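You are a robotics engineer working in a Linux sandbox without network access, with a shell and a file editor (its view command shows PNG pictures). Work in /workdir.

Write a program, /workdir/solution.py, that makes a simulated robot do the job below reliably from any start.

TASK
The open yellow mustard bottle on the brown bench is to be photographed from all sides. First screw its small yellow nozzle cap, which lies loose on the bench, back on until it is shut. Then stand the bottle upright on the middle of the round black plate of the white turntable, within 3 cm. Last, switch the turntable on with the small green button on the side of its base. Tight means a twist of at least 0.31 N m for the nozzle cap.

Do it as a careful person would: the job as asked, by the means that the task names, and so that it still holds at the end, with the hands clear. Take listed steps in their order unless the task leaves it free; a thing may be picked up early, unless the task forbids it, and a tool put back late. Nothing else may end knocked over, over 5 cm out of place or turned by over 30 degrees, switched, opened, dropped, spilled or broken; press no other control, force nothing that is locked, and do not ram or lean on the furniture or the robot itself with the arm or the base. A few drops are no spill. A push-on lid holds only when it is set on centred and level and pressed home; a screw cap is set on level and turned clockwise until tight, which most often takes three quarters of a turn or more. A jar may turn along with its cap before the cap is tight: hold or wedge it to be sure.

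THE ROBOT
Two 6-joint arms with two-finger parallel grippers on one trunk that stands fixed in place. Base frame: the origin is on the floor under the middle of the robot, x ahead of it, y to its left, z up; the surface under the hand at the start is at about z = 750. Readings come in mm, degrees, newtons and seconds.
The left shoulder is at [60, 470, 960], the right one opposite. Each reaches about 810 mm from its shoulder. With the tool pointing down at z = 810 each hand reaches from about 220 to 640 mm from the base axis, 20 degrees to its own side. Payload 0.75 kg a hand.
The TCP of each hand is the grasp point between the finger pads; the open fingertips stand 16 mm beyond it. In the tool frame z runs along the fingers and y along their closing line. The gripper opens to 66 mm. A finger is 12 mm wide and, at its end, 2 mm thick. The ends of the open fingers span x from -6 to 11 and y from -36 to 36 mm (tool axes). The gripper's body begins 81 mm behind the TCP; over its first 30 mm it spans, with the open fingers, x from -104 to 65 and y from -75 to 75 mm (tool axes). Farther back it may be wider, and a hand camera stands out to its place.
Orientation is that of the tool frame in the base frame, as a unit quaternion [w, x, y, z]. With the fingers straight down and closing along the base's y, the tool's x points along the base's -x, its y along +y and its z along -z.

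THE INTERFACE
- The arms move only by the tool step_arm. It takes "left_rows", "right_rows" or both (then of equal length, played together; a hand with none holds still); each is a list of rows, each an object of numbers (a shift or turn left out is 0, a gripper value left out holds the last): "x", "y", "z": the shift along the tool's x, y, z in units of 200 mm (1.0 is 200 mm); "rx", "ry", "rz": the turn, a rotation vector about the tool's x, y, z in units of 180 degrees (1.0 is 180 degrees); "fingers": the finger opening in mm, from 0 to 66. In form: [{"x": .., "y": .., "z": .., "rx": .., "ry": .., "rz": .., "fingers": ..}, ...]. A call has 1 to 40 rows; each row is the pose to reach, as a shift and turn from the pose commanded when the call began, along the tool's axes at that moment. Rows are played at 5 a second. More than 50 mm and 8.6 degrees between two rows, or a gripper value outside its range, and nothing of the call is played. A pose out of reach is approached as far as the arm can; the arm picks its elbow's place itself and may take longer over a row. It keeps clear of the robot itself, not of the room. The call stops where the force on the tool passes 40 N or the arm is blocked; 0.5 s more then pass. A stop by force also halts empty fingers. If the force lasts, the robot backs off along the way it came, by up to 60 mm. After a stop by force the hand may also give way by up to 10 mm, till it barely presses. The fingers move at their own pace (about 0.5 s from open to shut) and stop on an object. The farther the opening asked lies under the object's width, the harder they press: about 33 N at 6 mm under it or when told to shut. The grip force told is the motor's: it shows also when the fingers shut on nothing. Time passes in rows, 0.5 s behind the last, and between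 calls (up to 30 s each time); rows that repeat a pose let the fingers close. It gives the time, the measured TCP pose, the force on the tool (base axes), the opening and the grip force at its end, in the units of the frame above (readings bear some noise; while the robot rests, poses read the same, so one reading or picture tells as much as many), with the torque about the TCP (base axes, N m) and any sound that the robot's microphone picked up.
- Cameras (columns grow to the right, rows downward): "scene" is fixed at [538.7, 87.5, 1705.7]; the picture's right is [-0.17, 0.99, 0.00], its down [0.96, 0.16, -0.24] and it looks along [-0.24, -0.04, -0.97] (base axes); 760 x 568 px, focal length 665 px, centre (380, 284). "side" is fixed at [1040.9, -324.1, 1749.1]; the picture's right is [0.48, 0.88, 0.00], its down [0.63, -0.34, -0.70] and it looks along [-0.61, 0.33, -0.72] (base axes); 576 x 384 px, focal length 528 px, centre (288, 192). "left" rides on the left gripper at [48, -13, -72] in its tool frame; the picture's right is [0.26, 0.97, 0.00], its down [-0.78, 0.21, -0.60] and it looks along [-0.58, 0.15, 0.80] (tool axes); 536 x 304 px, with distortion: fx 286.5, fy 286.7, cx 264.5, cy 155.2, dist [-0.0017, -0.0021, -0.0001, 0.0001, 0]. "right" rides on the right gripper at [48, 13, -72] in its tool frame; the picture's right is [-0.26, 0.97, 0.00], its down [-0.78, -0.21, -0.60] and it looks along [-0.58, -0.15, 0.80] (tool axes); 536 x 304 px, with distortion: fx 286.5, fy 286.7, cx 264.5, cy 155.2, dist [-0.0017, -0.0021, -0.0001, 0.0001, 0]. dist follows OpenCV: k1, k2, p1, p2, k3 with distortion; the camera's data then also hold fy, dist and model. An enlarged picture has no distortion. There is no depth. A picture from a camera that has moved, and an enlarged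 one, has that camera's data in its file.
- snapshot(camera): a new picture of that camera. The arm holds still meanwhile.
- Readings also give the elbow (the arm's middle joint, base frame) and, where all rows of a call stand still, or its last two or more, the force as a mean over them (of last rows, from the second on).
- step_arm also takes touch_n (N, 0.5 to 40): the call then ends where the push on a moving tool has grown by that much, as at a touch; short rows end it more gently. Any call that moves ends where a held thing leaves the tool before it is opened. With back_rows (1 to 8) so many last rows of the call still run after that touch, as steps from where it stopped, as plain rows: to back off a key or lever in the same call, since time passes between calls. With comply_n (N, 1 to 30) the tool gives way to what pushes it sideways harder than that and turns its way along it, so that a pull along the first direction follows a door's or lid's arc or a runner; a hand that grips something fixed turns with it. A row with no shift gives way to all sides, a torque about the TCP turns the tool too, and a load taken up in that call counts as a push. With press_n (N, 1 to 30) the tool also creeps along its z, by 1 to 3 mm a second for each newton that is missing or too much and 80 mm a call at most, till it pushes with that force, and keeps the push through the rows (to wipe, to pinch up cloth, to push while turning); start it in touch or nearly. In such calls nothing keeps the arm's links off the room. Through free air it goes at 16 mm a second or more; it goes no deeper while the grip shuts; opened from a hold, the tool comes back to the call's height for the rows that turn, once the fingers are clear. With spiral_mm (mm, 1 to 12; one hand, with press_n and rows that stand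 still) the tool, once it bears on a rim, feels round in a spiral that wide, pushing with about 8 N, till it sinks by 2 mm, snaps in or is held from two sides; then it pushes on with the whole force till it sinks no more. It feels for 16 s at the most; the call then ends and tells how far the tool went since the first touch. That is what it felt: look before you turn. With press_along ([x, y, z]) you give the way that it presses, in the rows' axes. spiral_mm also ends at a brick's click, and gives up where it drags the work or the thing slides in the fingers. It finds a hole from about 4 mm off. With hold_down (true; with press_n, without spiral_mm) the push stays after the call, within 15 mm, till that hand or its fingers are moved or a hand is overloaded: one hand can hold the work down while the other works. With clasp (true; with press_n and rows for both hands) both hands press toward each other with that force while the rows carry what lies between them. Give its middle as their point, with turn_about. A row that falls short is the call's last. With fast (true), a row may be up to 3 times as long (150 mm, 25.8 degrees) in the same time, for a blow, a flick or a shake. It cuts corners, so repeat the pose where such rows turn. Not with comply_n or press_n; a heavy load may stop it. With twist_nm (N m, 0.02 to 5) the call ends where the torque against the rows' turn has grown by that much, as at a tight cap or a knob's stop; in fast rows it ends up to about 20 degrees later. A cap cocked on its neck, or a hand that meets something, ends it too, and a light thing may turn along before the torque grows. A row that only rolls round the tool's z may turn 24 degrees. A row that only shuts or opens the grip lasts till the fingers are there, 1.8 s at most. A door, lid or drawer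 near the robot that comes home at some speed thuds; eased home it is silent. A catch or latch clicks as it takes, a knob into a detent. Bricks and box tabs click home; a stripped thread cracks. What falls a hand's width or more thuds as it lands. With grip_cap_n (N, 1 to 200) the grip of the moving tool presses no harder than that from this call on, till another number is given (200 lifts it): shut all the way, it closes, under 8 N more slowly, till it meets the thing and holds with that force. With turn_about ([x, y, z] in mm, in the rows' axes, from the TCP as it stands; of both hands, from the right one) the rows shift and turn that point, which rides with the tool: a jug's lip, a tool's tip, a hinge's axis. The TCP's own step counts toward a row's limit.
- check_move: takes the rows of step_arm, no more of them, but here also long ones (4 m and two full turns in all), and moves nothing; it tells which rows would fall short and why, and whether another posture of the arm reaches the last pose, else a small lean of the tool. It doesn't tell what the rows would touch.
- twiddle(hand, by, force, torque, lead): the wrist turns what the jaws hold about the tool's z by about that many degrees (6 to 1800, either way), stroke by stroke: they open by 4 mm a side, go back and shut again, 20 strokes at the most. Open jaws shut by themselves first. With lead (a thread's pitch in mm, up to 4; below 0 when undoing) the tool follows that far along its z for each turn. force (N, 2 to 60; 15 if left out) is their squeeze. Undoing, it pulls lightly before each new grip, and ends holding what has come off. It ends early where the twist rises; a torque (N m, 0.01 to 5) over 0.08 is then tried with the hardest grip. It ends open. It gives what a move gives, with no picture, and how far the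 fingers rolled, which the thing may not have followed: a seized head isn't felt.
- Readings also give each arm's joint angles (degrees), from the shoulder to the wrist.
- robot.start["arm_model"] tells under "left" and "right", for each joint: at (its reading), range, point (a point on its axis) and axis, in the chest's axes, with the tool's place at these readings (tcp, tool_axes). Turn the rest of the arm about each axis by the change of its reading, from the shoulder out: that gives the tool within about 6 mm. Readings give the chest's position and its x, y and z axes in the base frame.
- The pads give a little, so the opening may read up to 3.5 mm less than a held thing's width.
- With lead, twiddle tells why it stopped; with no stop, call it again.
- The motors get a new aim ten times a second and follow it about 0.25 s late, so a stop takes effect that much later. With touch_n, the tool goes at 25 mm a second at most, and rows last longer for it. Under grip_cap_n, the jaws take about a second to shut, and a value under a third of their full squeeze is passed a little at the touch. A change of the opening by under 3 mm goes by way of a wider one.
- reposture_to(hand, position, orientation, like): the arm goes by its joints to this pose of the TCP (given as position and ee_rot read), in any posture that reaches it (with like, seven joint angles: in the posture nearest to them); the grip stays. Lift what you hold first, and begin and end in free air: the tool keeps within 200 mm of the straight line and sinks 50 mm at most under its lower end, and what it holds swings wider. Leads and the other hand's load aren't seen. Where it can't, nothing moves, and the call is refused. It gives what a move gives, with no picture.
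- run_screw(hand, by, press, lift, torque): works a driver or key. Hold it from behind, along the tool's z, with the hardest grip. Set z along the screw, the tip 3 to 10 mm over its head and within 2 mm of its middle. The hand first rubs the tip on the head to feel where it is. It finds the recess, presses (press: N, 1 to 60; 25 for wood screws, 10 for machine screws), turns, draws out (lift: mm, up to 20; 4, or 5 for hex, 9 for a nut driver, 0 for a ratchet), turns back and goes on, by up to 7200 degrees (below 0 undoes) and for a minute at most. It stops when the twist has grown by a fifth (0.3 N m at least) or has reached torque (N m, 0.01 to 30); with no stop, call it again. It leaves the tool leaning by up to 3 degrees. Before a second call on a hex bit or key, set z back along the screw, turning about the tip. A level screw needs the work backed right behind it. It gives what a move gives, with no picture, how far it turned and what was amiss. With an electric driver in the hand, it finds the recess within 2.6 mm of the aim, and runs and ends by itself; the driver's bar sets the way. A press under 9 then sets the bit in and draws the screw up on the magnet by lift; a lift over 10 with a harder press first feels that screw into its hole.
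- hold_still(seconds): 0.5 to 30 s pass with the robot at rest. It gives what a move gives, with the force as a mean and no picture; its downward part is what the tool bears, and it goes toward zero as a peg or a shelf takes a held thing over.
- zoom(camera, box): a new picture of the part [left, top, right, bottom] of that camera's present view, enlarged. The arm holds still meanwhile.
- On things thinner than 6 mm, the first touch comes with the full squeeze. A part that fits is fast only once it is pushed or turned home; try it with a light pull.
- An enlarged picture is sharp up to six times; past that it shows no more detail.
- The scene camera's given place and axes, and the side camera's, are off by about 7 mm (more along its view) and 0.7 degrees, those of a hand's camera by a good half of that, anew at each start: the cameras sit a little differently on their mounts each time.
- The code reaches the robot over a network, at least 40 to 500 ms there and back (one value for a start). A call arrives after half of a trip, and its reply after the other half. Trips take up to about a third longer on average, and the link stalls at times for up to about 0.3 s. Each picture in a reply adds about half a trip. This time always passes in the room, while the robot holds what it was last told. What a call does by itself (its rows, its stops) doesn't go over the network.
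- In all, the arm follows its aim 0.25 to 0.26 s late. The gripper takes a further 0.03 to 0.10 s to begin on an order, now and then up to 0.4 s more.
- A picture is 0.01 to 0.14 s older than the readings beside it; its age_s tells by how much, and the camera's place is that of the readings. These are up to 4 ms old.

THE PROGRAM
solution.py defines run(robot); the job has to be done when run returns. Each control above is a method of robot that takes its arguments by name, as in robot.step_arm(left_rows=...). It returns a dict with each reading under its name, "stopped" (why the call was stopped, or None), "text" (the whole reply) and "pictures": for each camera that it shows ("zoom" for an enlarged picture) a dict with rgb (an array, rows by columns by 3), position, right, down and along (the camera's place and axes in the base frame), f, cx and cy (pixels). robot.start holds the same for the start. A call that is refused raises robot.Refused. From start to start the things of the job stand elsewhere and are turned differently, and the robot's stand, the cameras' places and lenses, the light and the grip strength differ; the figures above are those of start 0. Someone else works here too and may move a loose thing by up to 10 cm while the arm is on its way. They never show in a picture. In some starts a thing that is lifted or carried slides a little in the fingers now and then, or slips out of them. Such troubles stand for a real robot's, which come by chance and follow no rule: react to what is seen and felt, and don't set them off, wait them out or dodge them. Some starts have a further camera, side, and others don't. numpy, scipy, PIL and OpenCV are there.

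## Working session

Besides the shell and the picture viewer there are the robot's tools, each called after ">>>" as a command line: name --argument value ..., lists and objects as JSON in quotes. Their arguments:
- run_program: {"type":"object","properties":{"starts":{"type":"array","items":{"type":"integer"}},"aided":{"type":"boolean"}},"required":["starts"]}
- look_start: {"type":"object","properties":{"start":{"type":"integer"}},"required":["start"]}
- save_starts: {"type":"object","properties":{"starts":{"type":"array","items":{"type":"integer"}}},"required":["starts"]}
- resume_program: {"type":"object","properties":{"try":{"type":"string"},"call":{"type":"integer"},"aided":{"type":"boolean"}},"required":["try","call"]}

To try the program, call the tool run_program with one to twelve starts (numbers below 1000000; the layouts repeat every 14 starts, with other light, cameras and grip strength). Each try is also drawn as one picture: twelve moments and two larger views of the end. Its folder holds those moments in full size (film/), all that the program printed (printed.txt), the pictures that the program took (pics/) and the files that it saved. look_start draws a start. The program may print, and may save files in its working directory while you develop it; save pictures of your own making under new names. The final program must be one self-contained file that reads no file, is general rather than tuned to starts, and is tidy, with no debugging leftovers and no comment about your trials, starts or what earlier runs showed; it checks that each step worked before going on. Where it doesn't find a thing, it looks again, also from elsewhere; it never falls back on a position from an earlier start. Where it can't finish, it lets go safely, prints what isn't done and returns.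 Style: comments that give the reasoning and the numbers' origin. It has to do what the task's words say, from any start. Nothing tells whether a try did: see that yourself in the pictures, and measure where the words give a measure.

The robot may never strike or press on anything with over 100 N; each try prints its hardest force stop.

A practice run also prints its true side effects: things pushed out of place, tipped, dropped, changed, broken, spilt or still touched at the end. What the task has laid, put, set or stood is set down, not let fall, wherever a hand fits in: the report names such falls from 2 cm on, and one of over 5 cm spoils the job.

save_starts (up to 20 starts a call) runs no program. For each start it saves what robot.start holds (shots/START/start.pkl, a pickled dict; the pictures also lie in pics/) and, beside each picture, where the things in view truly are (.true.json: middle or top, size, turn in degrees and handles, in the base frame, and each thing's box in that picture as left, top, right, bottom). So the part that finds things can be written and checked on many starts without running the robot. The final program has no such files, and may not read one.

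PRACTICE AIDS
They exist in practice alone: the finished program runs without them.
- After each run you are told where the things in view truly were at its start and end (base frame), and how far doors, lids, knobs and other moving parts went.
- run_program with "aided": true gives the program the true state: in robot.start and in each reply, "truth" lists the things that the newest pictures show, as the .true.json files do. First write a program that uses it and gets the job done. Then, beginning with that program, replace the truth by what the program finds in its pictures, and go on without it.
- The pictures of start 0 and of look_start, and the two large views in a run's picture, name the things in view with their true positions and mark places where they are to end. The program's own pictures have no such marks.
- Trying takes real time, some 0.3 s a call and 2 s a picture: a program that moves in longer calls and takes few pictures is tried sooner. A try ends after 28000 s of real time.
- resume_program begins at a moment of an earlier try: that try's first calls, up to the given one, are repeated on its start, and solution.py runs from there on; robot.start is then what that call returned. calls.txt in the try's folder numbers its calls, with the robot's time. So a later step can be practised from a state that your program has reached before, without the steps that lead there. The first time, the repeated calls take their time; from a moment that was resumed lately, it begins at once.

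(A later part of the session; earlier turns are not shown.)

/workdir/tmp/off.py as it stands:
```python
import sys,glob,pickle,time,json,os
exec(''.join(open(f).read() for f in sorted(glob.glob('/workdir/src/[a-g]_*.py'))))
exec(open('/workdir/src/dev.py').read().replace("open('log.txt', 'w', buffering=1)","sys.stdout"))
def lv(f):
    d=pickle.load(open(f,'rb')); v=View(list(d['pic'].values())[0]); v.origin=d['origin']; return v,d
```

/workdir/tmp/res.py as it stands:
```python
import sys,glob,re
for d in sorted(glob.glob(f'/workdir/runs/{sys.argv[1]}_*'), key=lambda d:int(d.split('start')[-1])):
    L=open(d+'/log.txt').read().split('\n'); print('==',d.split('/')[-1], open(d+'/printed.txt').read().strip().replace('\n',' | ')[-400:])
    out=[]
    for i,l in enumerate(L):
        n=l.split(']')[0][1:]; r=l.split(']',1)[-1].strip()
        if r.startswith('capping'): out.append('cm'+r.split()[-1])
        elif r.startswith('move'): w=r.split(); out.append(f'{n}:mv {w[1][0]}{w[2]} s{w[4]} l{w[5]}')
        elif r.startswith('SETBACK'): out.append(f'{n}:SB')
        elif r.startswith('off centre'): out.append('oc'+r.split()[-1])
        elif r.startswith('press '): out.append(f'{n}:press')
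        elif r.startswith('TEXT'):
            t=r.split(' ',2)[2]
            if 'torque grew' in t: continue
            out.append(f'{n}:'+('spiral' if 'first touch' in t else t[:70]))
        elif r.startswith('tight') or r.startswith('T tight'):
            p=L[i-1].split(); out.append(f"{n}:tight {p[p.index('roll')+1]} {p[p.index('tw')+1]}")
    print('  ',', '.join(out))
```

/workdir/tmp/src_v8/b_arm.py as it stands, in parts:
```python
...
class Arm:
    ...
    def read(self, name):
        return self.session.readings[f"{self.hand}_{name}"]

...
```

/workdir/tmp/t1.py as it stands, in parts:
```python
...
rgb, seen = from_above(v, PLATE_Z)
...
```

>>> run_program --starts '[194,195,196,197,198,199,200,201,202,203,204,205]'

```text
start 194: the program ran to its end; ended at 468 s after 316 calls; force stops 0; side effects: none; picture: runs/053_start194/film.png
truly, at the start (base frame, mm): mustard bottle middle [378.0, -150.0, 830.0], turned 180.0 degrees; photo turntable top [420.0, 100.0, 797.0], turned 0.0 degrees; turntable button middle [323.0, 42.0, 769.0], slid to -0.0 (shut 0.0, open 2.0); turntable plate middle [420.0, 100.0, 793.0], turned to -0.0 degrees (shut 0.0, open 90.0); photo turntable middle [420.0, 100.0, 768.0], turned -90.0 degrees; battery pack middle [526.0, 100.0, 769.0], turned -90.0 degrees; nozzle cap middle [417.0, -230.0, 767.0], turned -180.0 degrees; soup can middle [637.0, -330.0, 801.0], turned 180.0 degrees
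truly, at the end (base frame, mm): mustard bottle middle [419.0, 98.0, 877.0], turned -143.0 degrees; photo turntable top [420.0, 100.0, 797.0], turned -79.0 degrees; turntable button middle [323.0, 42.0, 769.0], slid to -0.0 (shut 0.0, open 2.0)
truly, parts that move: turntable button slides from 0 (shut) to 2 (open) mm: -0 at the start, -0 to 0.9 on the way, -0 at the end; turntable plate turns from 0 (shut) to 90 (open) degrees: -0 at the start, -2.3 to 161.2 on the way, 161.2 at the end
Setback: the bottle slides in the fingers.

start 195: the program ran to its end; ended at 427 s after 245 calls; force stops 0; side effects: none; picture: runs/053_start195/film.png
truly, at the start (base frame, mm): mustard bottle middle [377.0, 12.0, 830.0], turned 180.0 degrees; photo turntable top [570.0, 150.0, 797.0], turned 0.0 degrees; turntable button middle [473.0, 92.0, 769.0], slid to -0.0 (shut 0.0, open 2.0); nozzle cap middle [351.0, -180.0, 767.0], turned -180.0 degrees; turntable plate middle [570.0, 150.0, 793.0], turned to -0.0 degrees (shut 0.0, open 90.0); photo turntable middle [570.0, 150.0, 768.0], turned -90.0 degrees; soup can middle [571.0, -280.0, 801.0], turned 180.0 degrees; battery pack middle [676.0, 150.0, 769.0], turned -90.0 degrees
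truly, at the end (base frame, mm): mustard bottle middle [572.0, 145.0, 877.0], turned 94.0 degrees; photo turntable top [570.0, 150.0, 797.0], turned -25.0 degrees; turntable button middle [473.0, 92.0, 769.0], slid to -0.0 (shut 0.0, open 2.0)
truly, parts that move: turntable button slides from 0 (shut) to 2 (open) mm: -0 at the start, -0 to 1.7 on the way, -0 at the end; turntable plate turns from 0 (shut) to 90 (open) degrees: -0 at the start, -0.7 to 200.3 on the way, 200.3 at the end

start 196: the program ran to its end; ended at 509 s after 263 calls; force stops 0; side effects: none; picture: runs/053_start196/film.png
truly, at the start (base frame, mm): mustard bottle middle [573.0, 27.0, 830.0], turned 180.0 degrees; photo turntable top [470.0, 200.0, 797.0], turned 0.0 degrees; turntable button middle [373.0, 142.0, 769.0], slid to -0.0 (shut 0.0, open 2.0); nozzle cap middle [400.0, -98.0, 767.0], turned 180.0 degrees; turntable plate middle [470.0, 200.0, 793.0], turned to -0.0 degrees (shut 0.0, open 90.0); photo turntable middle [470.0, 200.0, 768.0], turned -90.0 degrees; soup can middle [620.0, -198.0, 801.0], turned 180.0 degrees; battery pack middle [576.0, 200.0, 769.0], turned -90.0 degrees
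truly, at the end (base frame, mm): mustard bottle middle [484.0, 192.0, 877.0], turned 119.0 degrees; photo turntable top [470.0, 200.0, 797.0], turned 6.0 degrees; turntable button middle [373.0, 142.0, 769.0], slid to -0.0 (shut 0.0, open 2.0); nozzle cap middle [484.0, 192.0, 966.0], turned 105.0 degrees
truly, parts that move: turntable button slides from 0 (shut) to 2 (open) mm: -0 at the start, -0 to 1 on the way, -0 at the end; turntable plate turns from 0 (shut) to 90 (open) degrees: -0 at the start, -0 to 207.3 on the way, 207.3 at the end

start 197: the program ran to its end; ended at 427 s after 247 calls; force stops 0; side effects: none; picture: runs/053_start197/film.png
truly, at the start (base frame, mm): mustard bottle middle [444.0, -171.0, 830.0], turned 180.0 degrees; photo turntable top [470.0, 100.0, 797.0], turned 0.0 degrees; turntable button middle [373.0, 42.0, 769.0], slid to -0.0 (shut 0.0, open 2.0); turntable plate middle [470.0, 100.0, 793.0], turned to -0.0 degrees (shut 0.0, open 90.0); photo turntable middle [470.0, 100.0, 768.0], turned -90.0 degrees; battery pack middle [576.0, 100.0, 769.0], turned -90.0 degrees; nozzle cap middle [299.0, -230.0, 767.0], turned 180.0 degrees; soup can middle [519.0, -330.0, 801.0], turned 180.0 degrees
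truly, at the end (base frame, mm): mustard bottle middle [474.0, 99.0, 877.0], turned -83.0 degrees; photo turntable top [470.0, 100.0, 797.0], turned -4.0 degrees; turntable button middle [373.0, 42.0, 769.0], slid to -0.0 (shut 0.0, open 2.0); soup can middle [519.0, -330.0, 801.0], turned 180.0 degrees
truly, parts that move: turntable button slides from 0 (shut) to 2 (open) mm: -0 at the start, -0 to 1.3 on the way, -0 at the end; turntable plate turns from 0 (shut) to 90 (open) degrees: -0 at the start, -0.4 to 210.1 on the way, 210.1 at the end

start 198: the program ran to its end; ended at 633 s after 432 calls; force stops 0; side effects: none; picture: runs/053_start198/film.png
truly, at the start (base frame, mm): mustard bottle middle [510.0, -114.0, 830.0], turned 180.0 degrees; photo turntable top [470.0, 150.0, 797.0], turned 0.0 degrees; turntable button middle [373.0, 92.0, 769.0], slid to -0.0 (shut 0.0, open 2.0); turntable plate middle [470.0, 150.0, 793.0], turned to -0.0 degrees (shut 0.0, open 90.0); photo turntable middle [470.0, 150.0, 768.0], turned -90.0 degrees; battery pack middle [576.0, 150.0, 769.0], turned -90.0 degrees; nozzle cap middle [400.0, -100.0, 767.0], turned -180.0 degrees
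truly, at the end (base frame, mm): mustard bottle middle [471.0, 138.0, 877.0], turned -141.0 degrees; photo turntable top [470.0, 150.0, 797.0], turned -69.0 degrees; turntable button middle [373.0, 92.0, 769.0], slid to -0.0 (shut 0.0, open 2.0); nozzle cap middle [471.0, 138.0, 966.0], turned -146.0 degrees
truly, parts that move: turntable button slides from 0 (shut) to 2 (open) mm: -0 at the start, -0 to 1.3 on the way, -0 at the end; turntable plate turns from 0 (shut) to 90 (open) degrees: -0 at the start, -0 to 174 on the way, 174 at the end
Setback: the right camera does not find the cap over the bottle.
Setback: the bottle slides in the fingers.
Setback: the bottle slides in the fingers.

start 199: the program ran to its end; ended at 401 s after 243 calls; force stops 0; side effects: none; picture: runs/053_start199/film.png
truly, at the start (base frame, mm): mustard bottle middle [420.0, 56.0, 830.0], turned 180.0 degrees; photo turntable top [420.0, 200.0, 797.0], turned 0.0 degrees; turntable button middle [323.0, 142.0, 769.0], slid to -0.0 (shut 0.0, open 2.0); nozzle cap middle [350.0, -188.0, 767.0], turned 180.0 degrees; turntable plate middle [420.0, 200.0, 793.0], turned to -0.0 degrees (shut 0.0, open 90.0); photo turntable middle [420.0, 200.0, 768.0], turned -90.0 degrees; battery pack middle [526.0, 200.0, 769.0], turned -90.0 degrees; soup can middle [570.0, -288.0, 801.0], turned 180.0 degrees
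truly, at the end (base frame, mm): mustard bottle middle [422.0, 192.0, 877.0], turned 99.0 degrees; photo turntable top [420.0, 200.0, 797.0], turned -42.0 degrees; turntable button middle [323.0, 142.0, 769.0], slid to -0.0 (shut 0.0, open 2.0); nozzle cap middle [422.0, 192.0, 966.0], turned 161.0 degrees
truly, parts that move: turntable button slides from 0 (shut) to 2 (open) mm: -0 at the start, -0 to 0.8 on the way, -0 at the end; turntable plate turns from 0 (shut) to 90 (open) degrees: -0 at the start, -0 to 177.3 on the way, 177.3 at the end

start 200: the program ran to its end; ended at 644 s after 386 calls; force stops 0; side effects: none; picture: runs/053_start200/film.png
truly, at the start (base frame, mm): mustard bottle middle [563.0, -51.0, 830.0], turned 180.0 degrees; photo turntable top [470.0, 200.0, 797.0], turned 0.0 degrees; turntable button middle [373.0, 142.0, 769.0], slid to -0.0 (shut 0.0, open 2.0); turntable plate middle [470.0, 200.0, 793.0], turned to -0.0 degrees (shut 0.0, open 90.0); photo turntable middle [470.0, 200.0, 768.0], turned -90.0 degrees; nozzle cap middle [400.0, -99.0, 767.0], turned -180.0 degrees; battery pack middle [576.0, 200.0, 769.0], turned -90.0 degrees; soup can middle [620.0, -199.0, 801.0], turned 180.0 degrees
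truly, at the end (base frame, mm): mustard bottle middle [476.0, 196.0, 877.0], turned -60.0 degrees; photo turntable top [470.0, 200.0, 797.0], turned 3.0 degrees; turntable button middle [373.0, 142.0, 769.0], slid to -0.0 (shut 0.0, open 2.0); nozzle cap middle [476.0, 196.0, 966.0], turned 138.0 degrees
truly, parts that move: turntable button slides from 0 (shut) to 2 (open) mm: -0 at the start, -0 to 1.8 on the way, -0 at the end; turntable plate turns from 0 (shut) to 90 (open) degrees: -0 at the start, -0.9 to 217.4 on the way, 217.4 at the end
Setback: the right camera does not find the cap over the bottle.

start 201: the program ran to its end; ended at 365 s after 255 calls; force stops 0; side effects: none; picture: runs/053_start201/film.png
truly, at the start (base frame, mm): mustard bottle middle [370.0, 26.0, 830.0], turned 180.0 degrees; photo turntable top [520.0, 200.0, 797.0], turned 0.0 degrees; turntable button middle [423.0, 142.0, 769.0], slid to -0.0 (shut 0.0, open 2.0); nozzle cap middle [308.0, -130.0, 767.0], turned -180.0 degrees; turntable plate middle [520.0, 200.0, 793.0], turned to -0.0 degrees (shut 0.0, open 90.0); photo turntable middle [520.0, 200.0, 768.0], turned -90.0 degrees; soup can middle [528.0, -230.0, 801.0], turned 180.0 degrees; battery pack middle [626.0, 200.0, 769.0], turned -90.0 degrees
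truly, at the end (base frame, mm): mustard bottle middle [529.0, 195.0, 877.0], turned 38.0 degrees; photo turntable top [520.0, 200.0, 797.0], turned -79.0 degrees; turntable button middle [423.0, 142.0, 769.0], slid to -0.0 (shut 0.0, open 2.0); nozzle cap middle [529.0, 195.0, 966.0], turned 6.0 degrees
truly, parts that move: turntable button slides from 0 (shut) to 2 (open) mm: -0 at the start, -0 to 0.9 on the way, -0 at the end; turntable plate turns from 0 (shut) to 90 (open) degrees: -0 at the start, -0 to 170.5 on the way, 170.5 at the end

start 202: the program ran to its end; ended at 432 s after 252 calls; force stops 0; side effects: none; picture: runs/053_start202/film.png
truly, at the start (base frame, mm): mustard bottle middle [389.0, -147.0, 830.0], turned 180.0 degrees; photo turntable top [470.0, 150.0, 797.0], turned 0.0 degrees; turntable button middle [373.0, 92.0, 769.0], slid to -0.0 (shut 0.0, open 2.0); nozzle cap middle [400.0, -245.0, 767.0], turned 180.0 degrees; turntable plate middle [470.0, 150.0, 793.0], turned to -0.0 degrees (shut 0.0, open 90.0); photo turntable middle [470.0, 150.0, 768.0], turned -90.0 degrees; battery pack middle [576.0, 150.0, 769.0], turned -90.0 degrees; soup can middle [620.0, -345.0, 801.0], turned 180.0 degrees
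truly, at the end (base frame, mm): mustard bottle middle [479.0, 146.0, 877.0], turned -77.0 degrees; photo turntable top [470.0, 150.0, 797.0], turned -8.0 degrees; turntable button middle [373.0, 92.0, 769.0], slid to -0.0 (shut 0.0, open 2.0); nozzle cap middle [479.0, 146.0, 966.0], turned -159.0 degrees
truly, parts that move: turntable button slides from 0 (shut) to 2 (open) mm: -0 at the start, -0 to 1.7 on the way, -0 at the end; turntable plate turns from 0 (shut) to 90 (open) degrees: -0 at the start, -0.7 to 210.8 on the way, 210.8 at the end

start 203: the program ran to its end; ended at 378 s after 244 calls; force stops 0; side effects: none; picture: runs/053_start203/film.png
truly, at the start (base frame, mm): mustard bottle middle [391.0, -55.0, 830.0], turned 180.0 degrees; photo turntable top [470.0, 150.0, 797.0], turned 0.0 degrees; turntable button middle [373.0, 92.0, 769.0], slid to -0.0 (shut 0.0, open 2.0); turntable plate middle [470.0, 150.0, 793.0], turned to -0.0 degrees (shut 0.0, open 90.0); photo turntable middle [470.0, 150.0, 768.0], turned -90.0 degrees; nozzle cap middle [287.0, -180.0, 767.0], turned -180.0 degrees; battery pack middle [576.0, 150.0, 769.0], turned -90.0 degrees; soup can middle [507.0, -280.0, 801.0], turned 180.0 degrees
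truly, at the end (base frame, mm): mustard bottle middle [469.0, 137.0, 877.0], turned -127.0 degrees; photo turntable top [470.0, 150.0, 797.0], turned -56.0 degrees; turntable button middle [373.0, 92.0, 769.0], slid to -0.0 (shut 0.0, open 2.0); soup can middle [507.0, -280.0, 801.0], turned 180.0 degrees; nozzle cap middle [469.0, 137.0, 966.0], turned 104.0 degrees
truly, parts that move: turntable button slides from 0 (shut) to 2 (open) mm: -0 at the start, -0 to 2 on the way, -0 at the end; turntable plate turns from 0 (shut) to 90 (open) degrees: -0 at the start, -0 to 184.3 on the way, 184.3 at the end

start 204: the program ran to its end; ended at 379 s after 246 calls; force stops 0; side effects: none; picture: runs/053_start204/film.png
truly, at the start (base frame, mm): mustard bottle middle [453.0, -168.0, 830.0], turned 180.0 degrees; photo turntable top [470.0, 100.0, 797.0], turned 0.0 degrees; turntable button middle [373.0, 42.0, 769.0], slid to -0.0 (shut 0.0, open 2.0); turntable plate middle [470.0, 100.0, 793.0], turned to -0.0 degrees (shut 0.0, open 90.0); photo turntable middle [470.0, 100.0, 768.0], turned -90.0 degrees; nozzle cap middle [353.0, -230.0, 767.0], turned 180.0 degrees; battery pack middle [576.0, 100.0, 769.0], turned -90.0 degrees; soup can middle [573.0, -330.0, 801.0], turned 180.0 degrees
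truly, at the end (base frame, mm): mustard bottle middle [466.0, 80.0, 877.0], turned -115.0 degrees; photo turntable top [470.0, 100.0, 797.0], turned -59.0 degrees; turntable button middle [373.0, 42.0, 769.0], slid to -0.0 (shut 0.0, open 2.0)
truly, parts that move: turntable button slides from 0 (shut) to 2 (open) mm: -0 at the start, -0 to 1.1 on the way, -0 at the end; turntable plate turns from 0 (shut) to 90 (open) degrees: -0 at the start, -0 to 176 on the way, 176 at the end

start 205: the program ran to its end; ended at 495 s after 266 calls; force stops 0; side effects: none; picture: runs/053_start205/film.png
truly, at the start (base frame, mm): mustard bottle middle [327.0, -112.0, 830.0], turned 180.0 degrees; photo turntable top [470.0, 200.0, 797.0], turned 0.0 degrees; turntable button middle [373.0, 142.0, 769.0], slid to -0.0 (shut 0.0, open 2.0); nozzle cap middle [400.0, -235.0, 767.0], turned 180.0 degrees; turntable plate middle [470.0, 200.0, 793.0], turned to -0.0 degrees (shut 0.0, open 90.0); photo turntable middle [470.0, 200.0, 768.0], turned -90.0 degrees; soup can middle [620.0, -335.0, 801.0], turned 180.0 degrees; battery pack middle [576.0, 200.0, 769.0], turned -90.0 degrees
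truly, at the end (base frame, mm): mustard bottle middle [478.0, 199.0, 877.0], turned -51.0 degrees; photo turntable top [470.0, 200.0, 797.0], turned 11.0 degrees; turntable button middle [373.0, 142.0, 769.0], slid to -0.0 (shut 0.0, open 2.0); nozzle cap middle [478.0, 199.0, 966.0], turned -149.0 degrees
truly, parts that move: turntable button slides from 0 (shut) to 2 (open) mm: -0 at the start, -0 to 2 on the way, -0 at the end; turntable plate turns from 0 (shut) to 90 (open) degrees: -0 at the start, -0.8 to 211.7 on the way, 211.7 at the end
```

```bash
cd /workdir; python3 tmp/res.py 053
```

```text
== 053_start194 Setback: the bottle slides in the fingers.
   cm-52.0, 6:mv r55 s0 l30, cm9.0, 48:mv r55 s0 l30, 70:SB, cm10.0, 74:mv r55 s0 l30, cm25.0, 161:spiral, 224:tight 353.2 0.62, oc245, 235:mv l40 s40 l90, oc2, 291:press, 308:heard: click, oc2
== 053_start195 
   cm-22.0, 7:mv l70 s0 l30, cm29.0, 95:spiral, 154:tight 356.1 0.65, oc275, 166:mv l40 s0 l90, oc6, 219:press, 237:heard: click, oc6
== 053_start196 
   cm-148.0, 5:mv l10 s80 l30, cm27.0, 106:spiral, 173:tight 385.7 0.66, oc267, 184:mv l40 s0 l90, oc15, 240:press, 255:heard: click, oc16
== 053_start197 
   cm-82.0, 5:mv r70 s0 l30, cm31.0, 160:tight 342.9 0.64, oc207, 171:mv l40 s0 l90, oc3, 223:press, 239:heard: click, oc5
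== 053_start198 Setback: the right camera does not find the cap over the bottle. | Setback: the bottle slides in the fingers. | Setback: the bottle slides in the fingers.
   cm-70.0, 7:mv r55 s0 l90, cm21.0, 125:spiral, 150:spiral, 170:SB, cm24.0, 280:tight 354.0 0.69, oc266, 291:mv l40 s0 l90, 321:SB, oc266, 325:mv l40 s0 l90, 347:SB, oc274, 351:mv l25 s0 l90, oc11, 408:press, 424:heard: click, oc14
== 053_start199 
   cm-69.0, 6:mv l55 s0 l30, cm29.0, 156:tight 352.4 0.74, oc265, 167:mv l10 s0 l90, oc6, 222:press, 235:heard: click, oc7
== 053_start200 Setback: the right camera does not find the cap over the bottle.
   cm-89.0, 6:mv r55 s80 l90, cm-1.0, 63:mv l55 s0 l30, cm17.0, 167:SB, cm12.0, 295:tight 349.5 0.69, oc275, 306:mv l40 s0 l90, oc8, 363:press, 378:heard: click, oc8
== 053_start201 
   cm-27.0, 5:mv l70 s0 l30, cm19.0, 168:tight 351.5 0.65, oc284, 179:mv l40 s0 l90, oc9, 233:press, 247:heard: click, oc11
== 053_start202 
   cm-64.0, 6:mv r70 s0 l30, cm38.0, 160:tight 351.3 0.67, oc270, 171:mv l40 s0 l90, oc9, 227:press, 244:heard: click, oc8
== 053_start203 
   cm-7.0, 6:mv r70 s0 l30, cm39.0, 155:tight 353.2 0.64, oc252, 166:mv l40 s0 l90, oc11, 221:press, 236:heard: click, oc14
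== 053_start204 
   cm-92.0, 6:mv r70 s0 l30, cm35.0, 152:tight 358.7 0.71, oc241, 164:mv l25 s0 l90, oc19, 220:press, 237:heard: click, oc21
== 053_start205 
   cm-22.0, 5:mv r70 s0 l30, cm41.0, 172:tight 372.0 0.66, oc284, 183:mv l40 s0 l90, oc6, 241:press, 258:heard: click, oc7
```

```bash
cd /workdir; awk -F'[][]' '$2>=112 && $2<=170' runs/053_start198/log.txt | grep -v " mv \|steer" | cut -c1-210; echo ======; awk -F'[][]' '$2>=135 && $2<=167' runs/053_start200/log.txt | grep -v " mv \|steer\|down" | cut -c1-210
```

```text
[113]     fit2 0.7 neck [271.9 -36.8 911.7] up [4.1 0.4] hd 75 cap-neck [ 1.2 -0.7  2.4] capup [4.7 1. ] capmid-botmid [ 8.4  0.2 99.2]
[113]      held [ 3.5  3.  20.9] [ 1.5 -2.5]
[115]     fit2 0.66 neck [271.8 -37.1 911.5] up [4.1 0.4] hd 74 cap-neck [ 0.2 -1.4 -0.5] capup [3.6 1.3] capmid-botmid [ 7.1 -0.5 96.3]
[115]      held [ 3.7  2.9 21.1] [ 0.6 -2.1]
[117]     fit2 0.83 neck [270.9 -37.1 911.6] up [4.1 0.4] hd 74 cap-neck [-0.9 -0.5  7.1] capup [4.6 1. ] capmid-botmid [  6.2   0.4 103.9]
[117]      held [ 3.6  3.1 21.2] [ 0.7 -2.6]
[117]    aligned
[118]      down [269.8 -32.4 940.6] -14.7 [8.5, 17.8, 2.5] [-0.2 -2.2  0.1  0.1 -0.1 -0.2] 
[119]      down [269.5 -33.2 935.9] -13.4 [8.9, 18.4, 3.1] [-0.1 -2.   0.   0.1 -0.3 -0.2] 
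[120]      down [269.7 -33.  935.9] -7.4 [7.1, 14.3, 7.8] [-0.1 -1.5  0.3  0.1 -0.6 -0.1] 
[121]      down [270.  -32.7 935.9] -1.4 [6.7, 12.1, 12.1] [-0.1 -0.8  0.3  0.2 -0.6 -0.2] 
[122]      down [270.4 -32.4 935.9] 4.6 [5.3, 10.4, 15.6] [-0.1 -0.2  0.5  0.1 -0.8 -0.1] 
[123]      down [270.7 -31.9 935.8] 10.5 [3.9, 9.9, 19.3] [-0.1  0.5  0.6  0.1 -0.8 -0.1] 
[123]    touched
[124]     fit2 0.76 neck [272.1 -36.8 911.3] up [4.1 0.4] hd 75 cap-neck [0.6 2.4 3.5] capup [ 3.9 -0.9] capmid-botmid [  7.5   2.7 100.2]
[124]      held [ 3.7  3.2 20.7] [ 1.2 -3.7]
[125]    TEXT step_arm the right tool went since the first touch: [1.7, -4.6, 0.2]
[125]    spiralled
[126]     fit2 0.65 neck [270.8 -38.  911.4] up [4.1 0.4] hd 74 cap-neck [ 3.4 -1.   3.5] capup [ 5.9 -0.3] capmid-botmid [ 10.9  -0.6 100.2]
[126]      held [ 3.2  3.2 20.5] [ 3.3 -4.7]
[128]     fit2 0.89 neck [270.7 -37.3 910.9] up [4.1 0.4] hd 74 cap-neck [-3.2 -1.5 12.4] capup [ 3.7 -1.1] capmid-botmid [  3.6  -1.3 109.1]
[128]      held [ 4.2  2.8 21.5] [ 0.7 -2.1]
[130]     fit2 0.94 neck [269.8 -37.7 911.4] up [4.1 0.4] hd 74 cap-neck [ 0.8  2.  24.4] capup [ 3.6 -0.6] capmid-botmid [  7.6   2.3 121.1]
[130]      held [ 4.6  3.  21.9] [ 0.5 -1.8]
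[132]     fit2 0.84 neck [271.3 -37.1 911.6] up [4.1 0.4] hd 75 cap-neck [-1.1 -0.   6.9] capup [ 7.5 -0.4] capmid-botmid [  6.9   0.4 103.5]
[132]      held [ 3.3  2.8 21.1] [ 4.2 -1.8]
[134]     fit2 0.69 neck [272.  -37.7 911.2] up [4.1 0.4] hd 74 cap-neck [ 0.6 -1.8  4. ] capup [4.4 1.9] capmid-botmid [  7.6  -0.7 100.7]
[134]      held [ 3.3  3.2 21.1] [ 3.6 -2.8]
[136]     fit2 0.63 neck [272.  -37.7 910.9] up [4.1 0.4] hd 74 cap-neck [ 0.5 -1.1 -2.3] capup [3.9 1.5] capmid-botmid [ 7.4 -0.1 94.5]
[136]      held [ 3.4  3.2 21.6] [ 3.1 -2.8]
[138]     fit2 0.74 neck [270.3 -37.7 911.1] up [4.1 0.4] hd 74 cap-neck [-0.4 -0.8  5.2] capup [6.8 1.3] capmid-botmid [  7.4   0.1 101.9]
[138]      held [ 2.7  3.2 21.7] [ 5.4 -3.8]
[140]     fit2 0.76 neck [270.  -38.6 910.7] up [4.1 0.4] hd 74 cap-neck [ 1.8  2.5 11.8] capup [3.3 0.8] capmid-botmid [  8.6   3.3 108.6]
[140]      held [ 3.2  3.4 21.7] [ 4.1 -4.7]
[142]     fit2 0.78 neck [270.2 -38.6 910.2] up [4.1 0.4] hd 74 cap-neck [-0.3 -0.5  9.3] capup [5.1 1.1] capmid-botmid [  7.    0.3 106. ]
[142]      held [ 2.8  3.7 21.7] [ 5.1 -5.5]
[142]    aligned
[143]      down [267.2 -36.7 937.2] -15.8 [7.5, 16.8, 1.4] [-0.8 -1.7 -0.6 -0.4 -0.3 -0.4] 
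[144]      down [267.4 -37.  933.4] -13.6 [7.2, 17.1, 2.7] [-0.8 -1.4 -0.6 -0.3 -0.3 -0.4] 
[145]      down [268.2 -36.8 931.1] -9.9 [7.5, 15.0, 2.1] [-0.7 -1.1 -0.3 -0.3 -0.5 -0.4] 
[146]      down [268.7 -36.8 930.9] -4.1 [7.0, 12.5, 10.6] [-0.7 -0.4 -0.3 -0.3 -0.6 -0.4] 
[147]      down [269.  -36.7 930.8] 1.8 [4.2, 8.3, 13.3] [-0.7  0.1  0.1 -0.3 -1.  -0.3] 
[148]      down [269.4 -36.8 930.6] 7.6 [3.0, 4.0, 19.4] [-0.6  0.7  0.2 -0.3 -1.3 -0.3] 
[148]    touched
[149]     fit2 0.65 neck [272.  -38.2 909.8] up [4.1 0.3] hd 74 cap-neck [ 0.1 -0.8 -1.4] capup [ 4.7 -1.2] capmid-botmid [ 7.3 -0.6 95.3]
[149]      held [ 2.8  3.5 22. ] [ 5.7 -5.5]
[150]    TEXT step_arm the right tool went since the first touch: [1.4, -2.1, -0.2]
[150]    spiralled
[151]     fit2 0.61 neck [273.1 -38.7 909.8] up [4.1 0.3] hd 74 cap-neck [ 0.3 -1.6 -1.5] capup [ 5.8 -3.3] capmid-botmid [ 7.8 -2.1 95.2]
[151]      held [ 2.2  3.2 21.4] [ 7.4 -4.9]
[153]     fit2 0.51 neck [272.5 -36.9 910.1] up [4.1 0.4] hd 74 cap-neck [11.3 -8.3  2.6] capup [ 5.2 -1.9] capmid-botmid [18.6 -8.3 99.3]
[153]    setback
[158]      down [ 406.7 -113.3  808.5] -0.3 [3.7, 3.1, 5.7] [ 0.9 -1.1  0.2  1.  -0.6 -0. ] 
[159]      down [ 406.9 -112.9  804.9] -0.9 [2.5, 2.1, 4.7] [ 0.9 -1.2  0.4  0.8 -0.7 -0. ] 
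[160]      down [ 406.2 -113.3  800.1] -2.7 [-4.0, -3.2, 3.9] [ 0.8 -1.5  0.4  1.1 -0.8 -0.3] 
[161]      down [ 406.9 -112.9  798.2] -1.6 [1.1, 2.2, 4.9] [ 0.9 -1.3  0.4  1.  -0.5 -0.2] 
[162]      down [ 406.4 -113.5  795.3] -1.5 [3.1, 3.5, 4.2] [ 0.9 -1.2  0.1  1.  -0.4 -0.2] 
[163]      down [ 405.9 -113.7  791.2] -2.6 [4.0, 4.4, 4.1] [ 0.9 -1.2 -0.1  1.  -0.2 -0.2] 
[164]      down [ 405.5 -114.3  788.5] -2.3 [-1.8, -2.0, 5.4] [ 0.9 -1.2  0.   1.  -0.5 -0.2] 
[165]      down [ 406.3 -113.9  786.5] -1.3 [0.3, 1.3, 5.2] [ 0.9 -1.1  0.1  1.  -0.4 -0.3] 
[166]      down [ 406.1 -113.8  782.3] -2.5 [0.8, -0.5, 4.7] [ 0.9 -1.3  0.2  1.  -0.5 -0.2] 
[167]      down [ 406.1 -113.7  779.2] -2.6 [1.1, 0.6, 5.2] [ 0.9 -1.4  0.3  1.1 -0.5 -0.2] 
[168]      down [ 406.3 -113.9  778.5] -0.3 [-1.1, -0.3, 7.9] [ 0.9 -1.1  0.3  1.1 -0.8 -0.2] 
[169]      down [ 406.8 -113.6  777.7] 1.9 [-2.9, -1.2, 10.2] [ 1.  -0.9  0.3  0.9 -0.8 -0.1] 
[170]      down [ 408.  -113.2  776.4] 3.6 [2.7, 1.8, 13.1] [ 1.  -0.7  0.3  1.1 -0.7 -0.2] 
[170] SETBACK the right camera does not find the cap over the bottle
======
[135]     fit cap [0.98, 0.98] [400.3 -99.6 788.5] up [-0.1  1.5] hd 72
[135]    cap in-hand (array([-0.1, -0.2,  0.5]), 0)
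[137]     fit cap [0.97, 0.97] [399.8 -99.6 982. ] up [-0.3  2. ] hd 72
[137]    cap in-hand (array([-0.4,  0.4,  0.5]), 0)
[139]     fit2 1.0 neck [301.6 -21.8 913.4] up [-1.6  1.2] hd -94 cap-neck [-4.2  3.8 71.1] capup [-1.   0.4] capmid-botmid [ -6.7   5.6 168. ]
[139]      held [ 2.5 -0.7 16.8] [-0.7 -0.4]
[141]     fit2 1.0 neck [300.8 -20.8 912.8] up [-1.6  1.2] hd -94 cap-neck [-2.4  1.8 39.7] capup [-1.5  1.1] capmid-botmid [ -5.1   3.8 136.6]
[141]      held [ 2.7 -0.6 17.4] [-0.7 -0.3]
[143]     fit2 0.94 neck [300.  -20.2 912.5] up [-1.6  1.2] hd -94 cap-neck [-1.1  1.2 21.4] capup [-1.7  0.9] capmid-botmid [ -3.9   3.1 118.4]
[143]      held [ 2.7 -0.6 16.9] [-0.7 -0.4]
[145]     fit2 0.83 neck [299.5 -19.7 912.3] up [-1.6  1.2] hd -94 cap-neck [0.6 0.4 8.3] capup [-1.7  0.8] capmid-botmid [ -2.2   2.3 105.2]
[145]      held [ 2.5 -0.7 17.3] [-0.7 -0.5]
[145]    aligned
[149]    touched
[150]     fit2 0.52 neck [299.2 -19.  912.3] up [-1.6  1.2] hd -94 cap-neck [ 0.6 -0.1 -6. ] capup [-0.1  0.9] capmid-botmid [-1.6  1.8 90.9]
[150]    setback
[167] SETBACK the right camera does not find the cap over the bottle
```

```bash
cd /workdir && python3 - <<'E'
exec(open('/workdir/tmp/off.py').read())
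from PIL import Image
ims=[]
for f in ['053_start198/f115','053_start198/f124','053_start198/f151','053_start198/f153','053_start200/f145','053_start200/f150']:
    v,D=lv(f'runs/{f}.pkl'); a=np.asarray(Image.open(f'runs/{f}.png').convert('RGB')); m=v.rgb.clip(0,255).astype(np.uint8); m[v.yellow>0]//=2
    ims.append(cv2.resize(np.hstack([a[:220,130:400],m[:220,130:400]]),None,fx=1.6,fy=1.6,interpolation=cv2.INTER_CUBIC))
Image.fromarray(np.vstack([np.hstack(ims[i:i+2]) for i in range(0,6,2)])).save('tmp/m.png')
E
awk -F'[][]' '$2>=92 && $2<=112' runs/053_start198/log.txt | grep -v " mv " | cut -c1-170
```

```text
[92]     fit cap [0.89, 0.89] [ 399.3 -109.7  751.6] up [ 4.8 -0.1] hd 18
[94]     fit cap [0.98, 0.98] [ 400.4 -109.1  751.8] up [ 5.  -0.3] hd 18
[94]      steer [ 0.1  0.6 -0.1] [-0.2  0.3  0.1]
[95]    closed 35.7
[96]     fit cap [0.94, 0.94] [ 401.3 -109.6  752.6] up [ 5.  -0.4] hd 18
[98]     fit cap [0.97, 0.97] [ 402.2 -109.6  790.4] up [ 4.6 -0.5] hd 18
[98]    cap in-hand (array([-0.5,  0.2, -0.1]), 0)
[100]     fit cap [0.98, 0.98] [ 399.4 -110.4  986. ] up [ 4.6 -0.4] hd 18
[100]    cap in-hand (array([-0.3,  0.1, -0.4]), 0)
[103]     fit2 0.75 neck [267.1 -37.4 914.4] up [4.1 0.5] hd 76 cap-neck [ 6.2  3.7 61.4] capup [2.3 8.6] capmid-botmid [ 12.7   7.  158. ]
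[103]      held [ 5.4  4.  21. ] [-3.8 -7.3]
[105]     fit2 0.86 neck [268.4 -35.9 913.5] up [4.1 0.5] hd 76 cap-neck [ 3.7  0.6 37.8] capup [ 7.1 -5.7] capmid-botmid [ 11.6  -0.4 134.4]
[105]      held [ 4.3  3.  21.1] [ 0.3 -1.6]
[107]     fit2 0.92 neck [270.  -36.8 912.8] up [4.1 0.4] hd 75 cap-neck [ 1.6  3.2 21.6] capup [3.2 0.3] capmid-botmid [  8.3   3.9 118.3]
[107]      held [ 4.6  2.7 21.7] [-0.4 -1.3]
[107]      steer [1.1 2.7 1.5] [-0.4 -0.8  0.6]
[109]     fit2 0.94 neck [270.2 -36.8 912.4] up [4.1 0.4] hd 75 cap-neck [ 0.7  1.3 21.1] capup [3.6 0.9] capmid-botmid [  7.6   2.2 117.9]
[109]      held [ 4.7  2.7 21.7] [-0.6 -1.5]
[109]      steer [1.4 1.  1. ] [ 0.3 -0.6  0.7]
[111]     fit2 0.86 neck [271.3 -36.5 912. ] up [4.1 0.4] hd 75 cap-neck [-1.1 -0.3  7. ] capup [6.3 0.5] capmid-botmid [  6.5   0.4 103.7]
[111]      held [ 3.5  2.8 21.3] [ 1.6 -2.1]
[111]      steer [ 0.6 -0.5 -1. ] [0.7 2.1 0.3]
```

View /workdir/tmp/m.png

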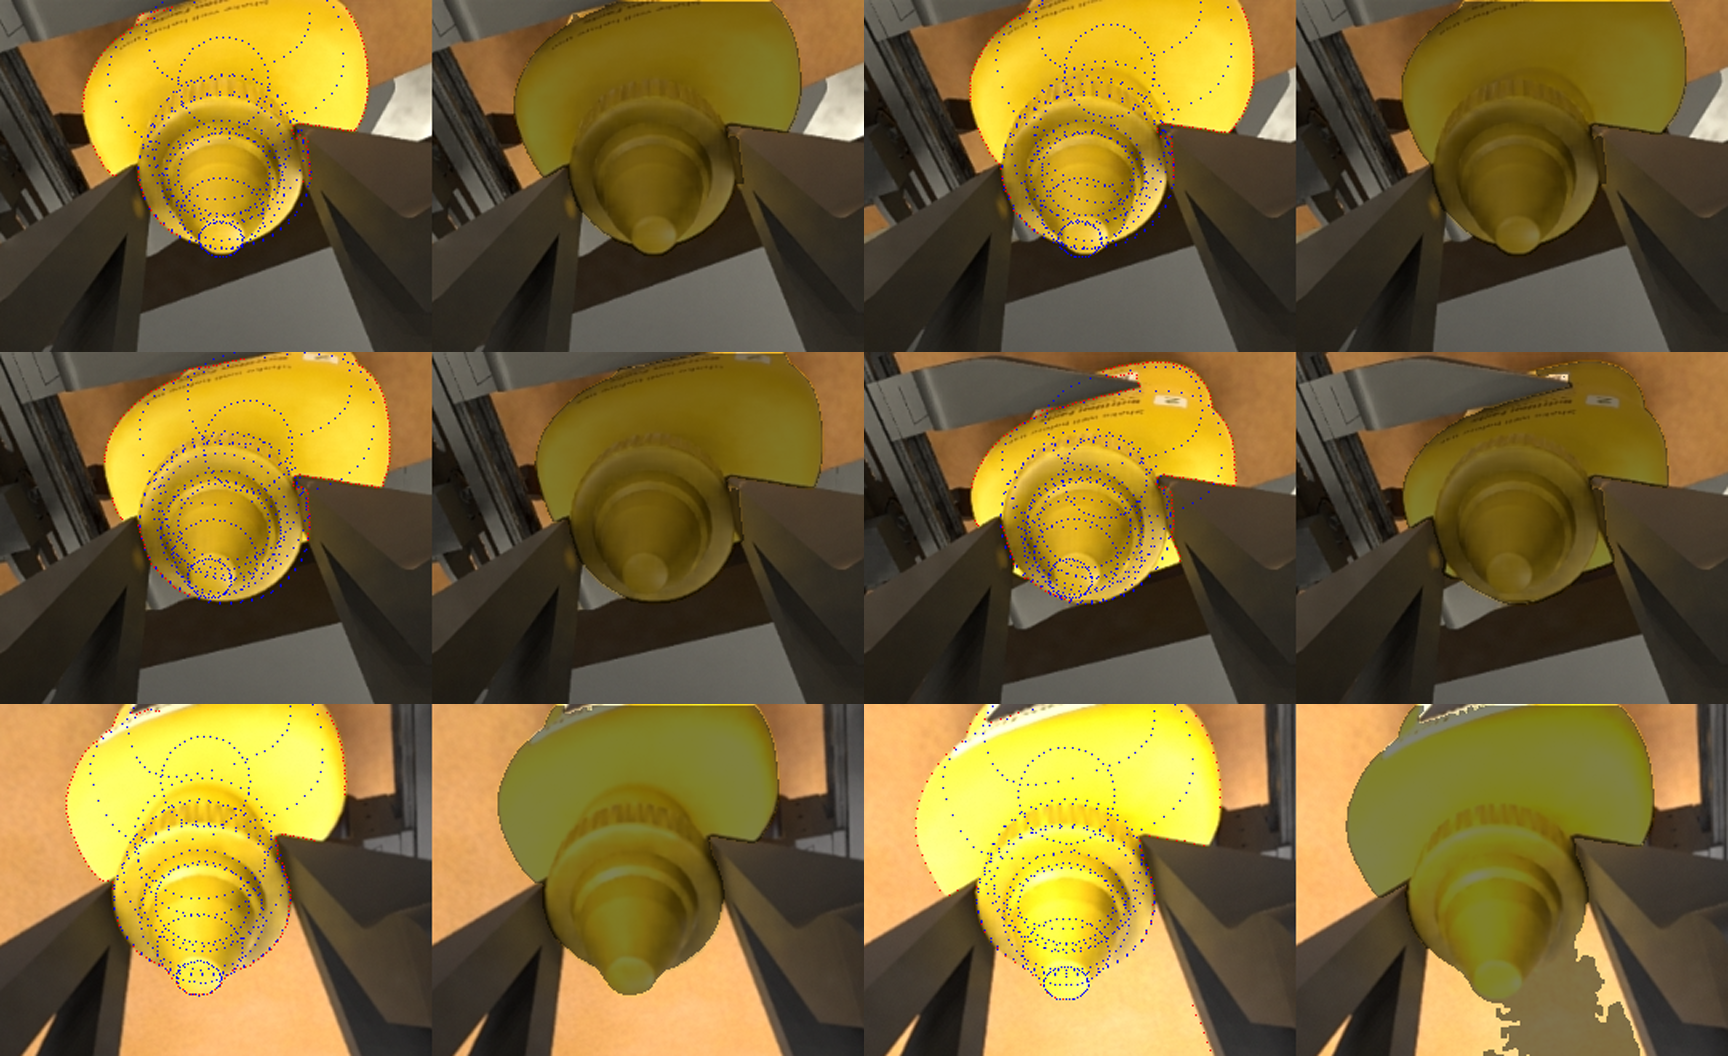

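```bash
cd /workdir && ls src tmp/src_v* -d && wc -l src/*.py && cat build.sh
```

```text
src
tmp/src_v2
tmp/src_v3
tmp/src_v4
tmp/src_v5
tmp/src_v6
tmp/src_v7
tmp/src_v8
  128 src/a_motion.py
  156 src/b_arm.py
  214 src/c_vision.py
  274 src/d_things.py
   65 src/dev.py
  386 src/e_plan.py
  158 src/f_hand.py
  522 src/g_job.py
 1903 total
#!/bin/bash
# ./build.sh [final | extra.py]
cd /workdir
if [ "$1" = final ]; then cat src/[a-z]_*.py | grep -v '# DEV$' > solution.py
else cat src/[a-z]_*.py src/dev.py $1 > solution.py; fi
python3 -m py_compile solution.py && wc -l solution.py; rm -rf __pycache__
```

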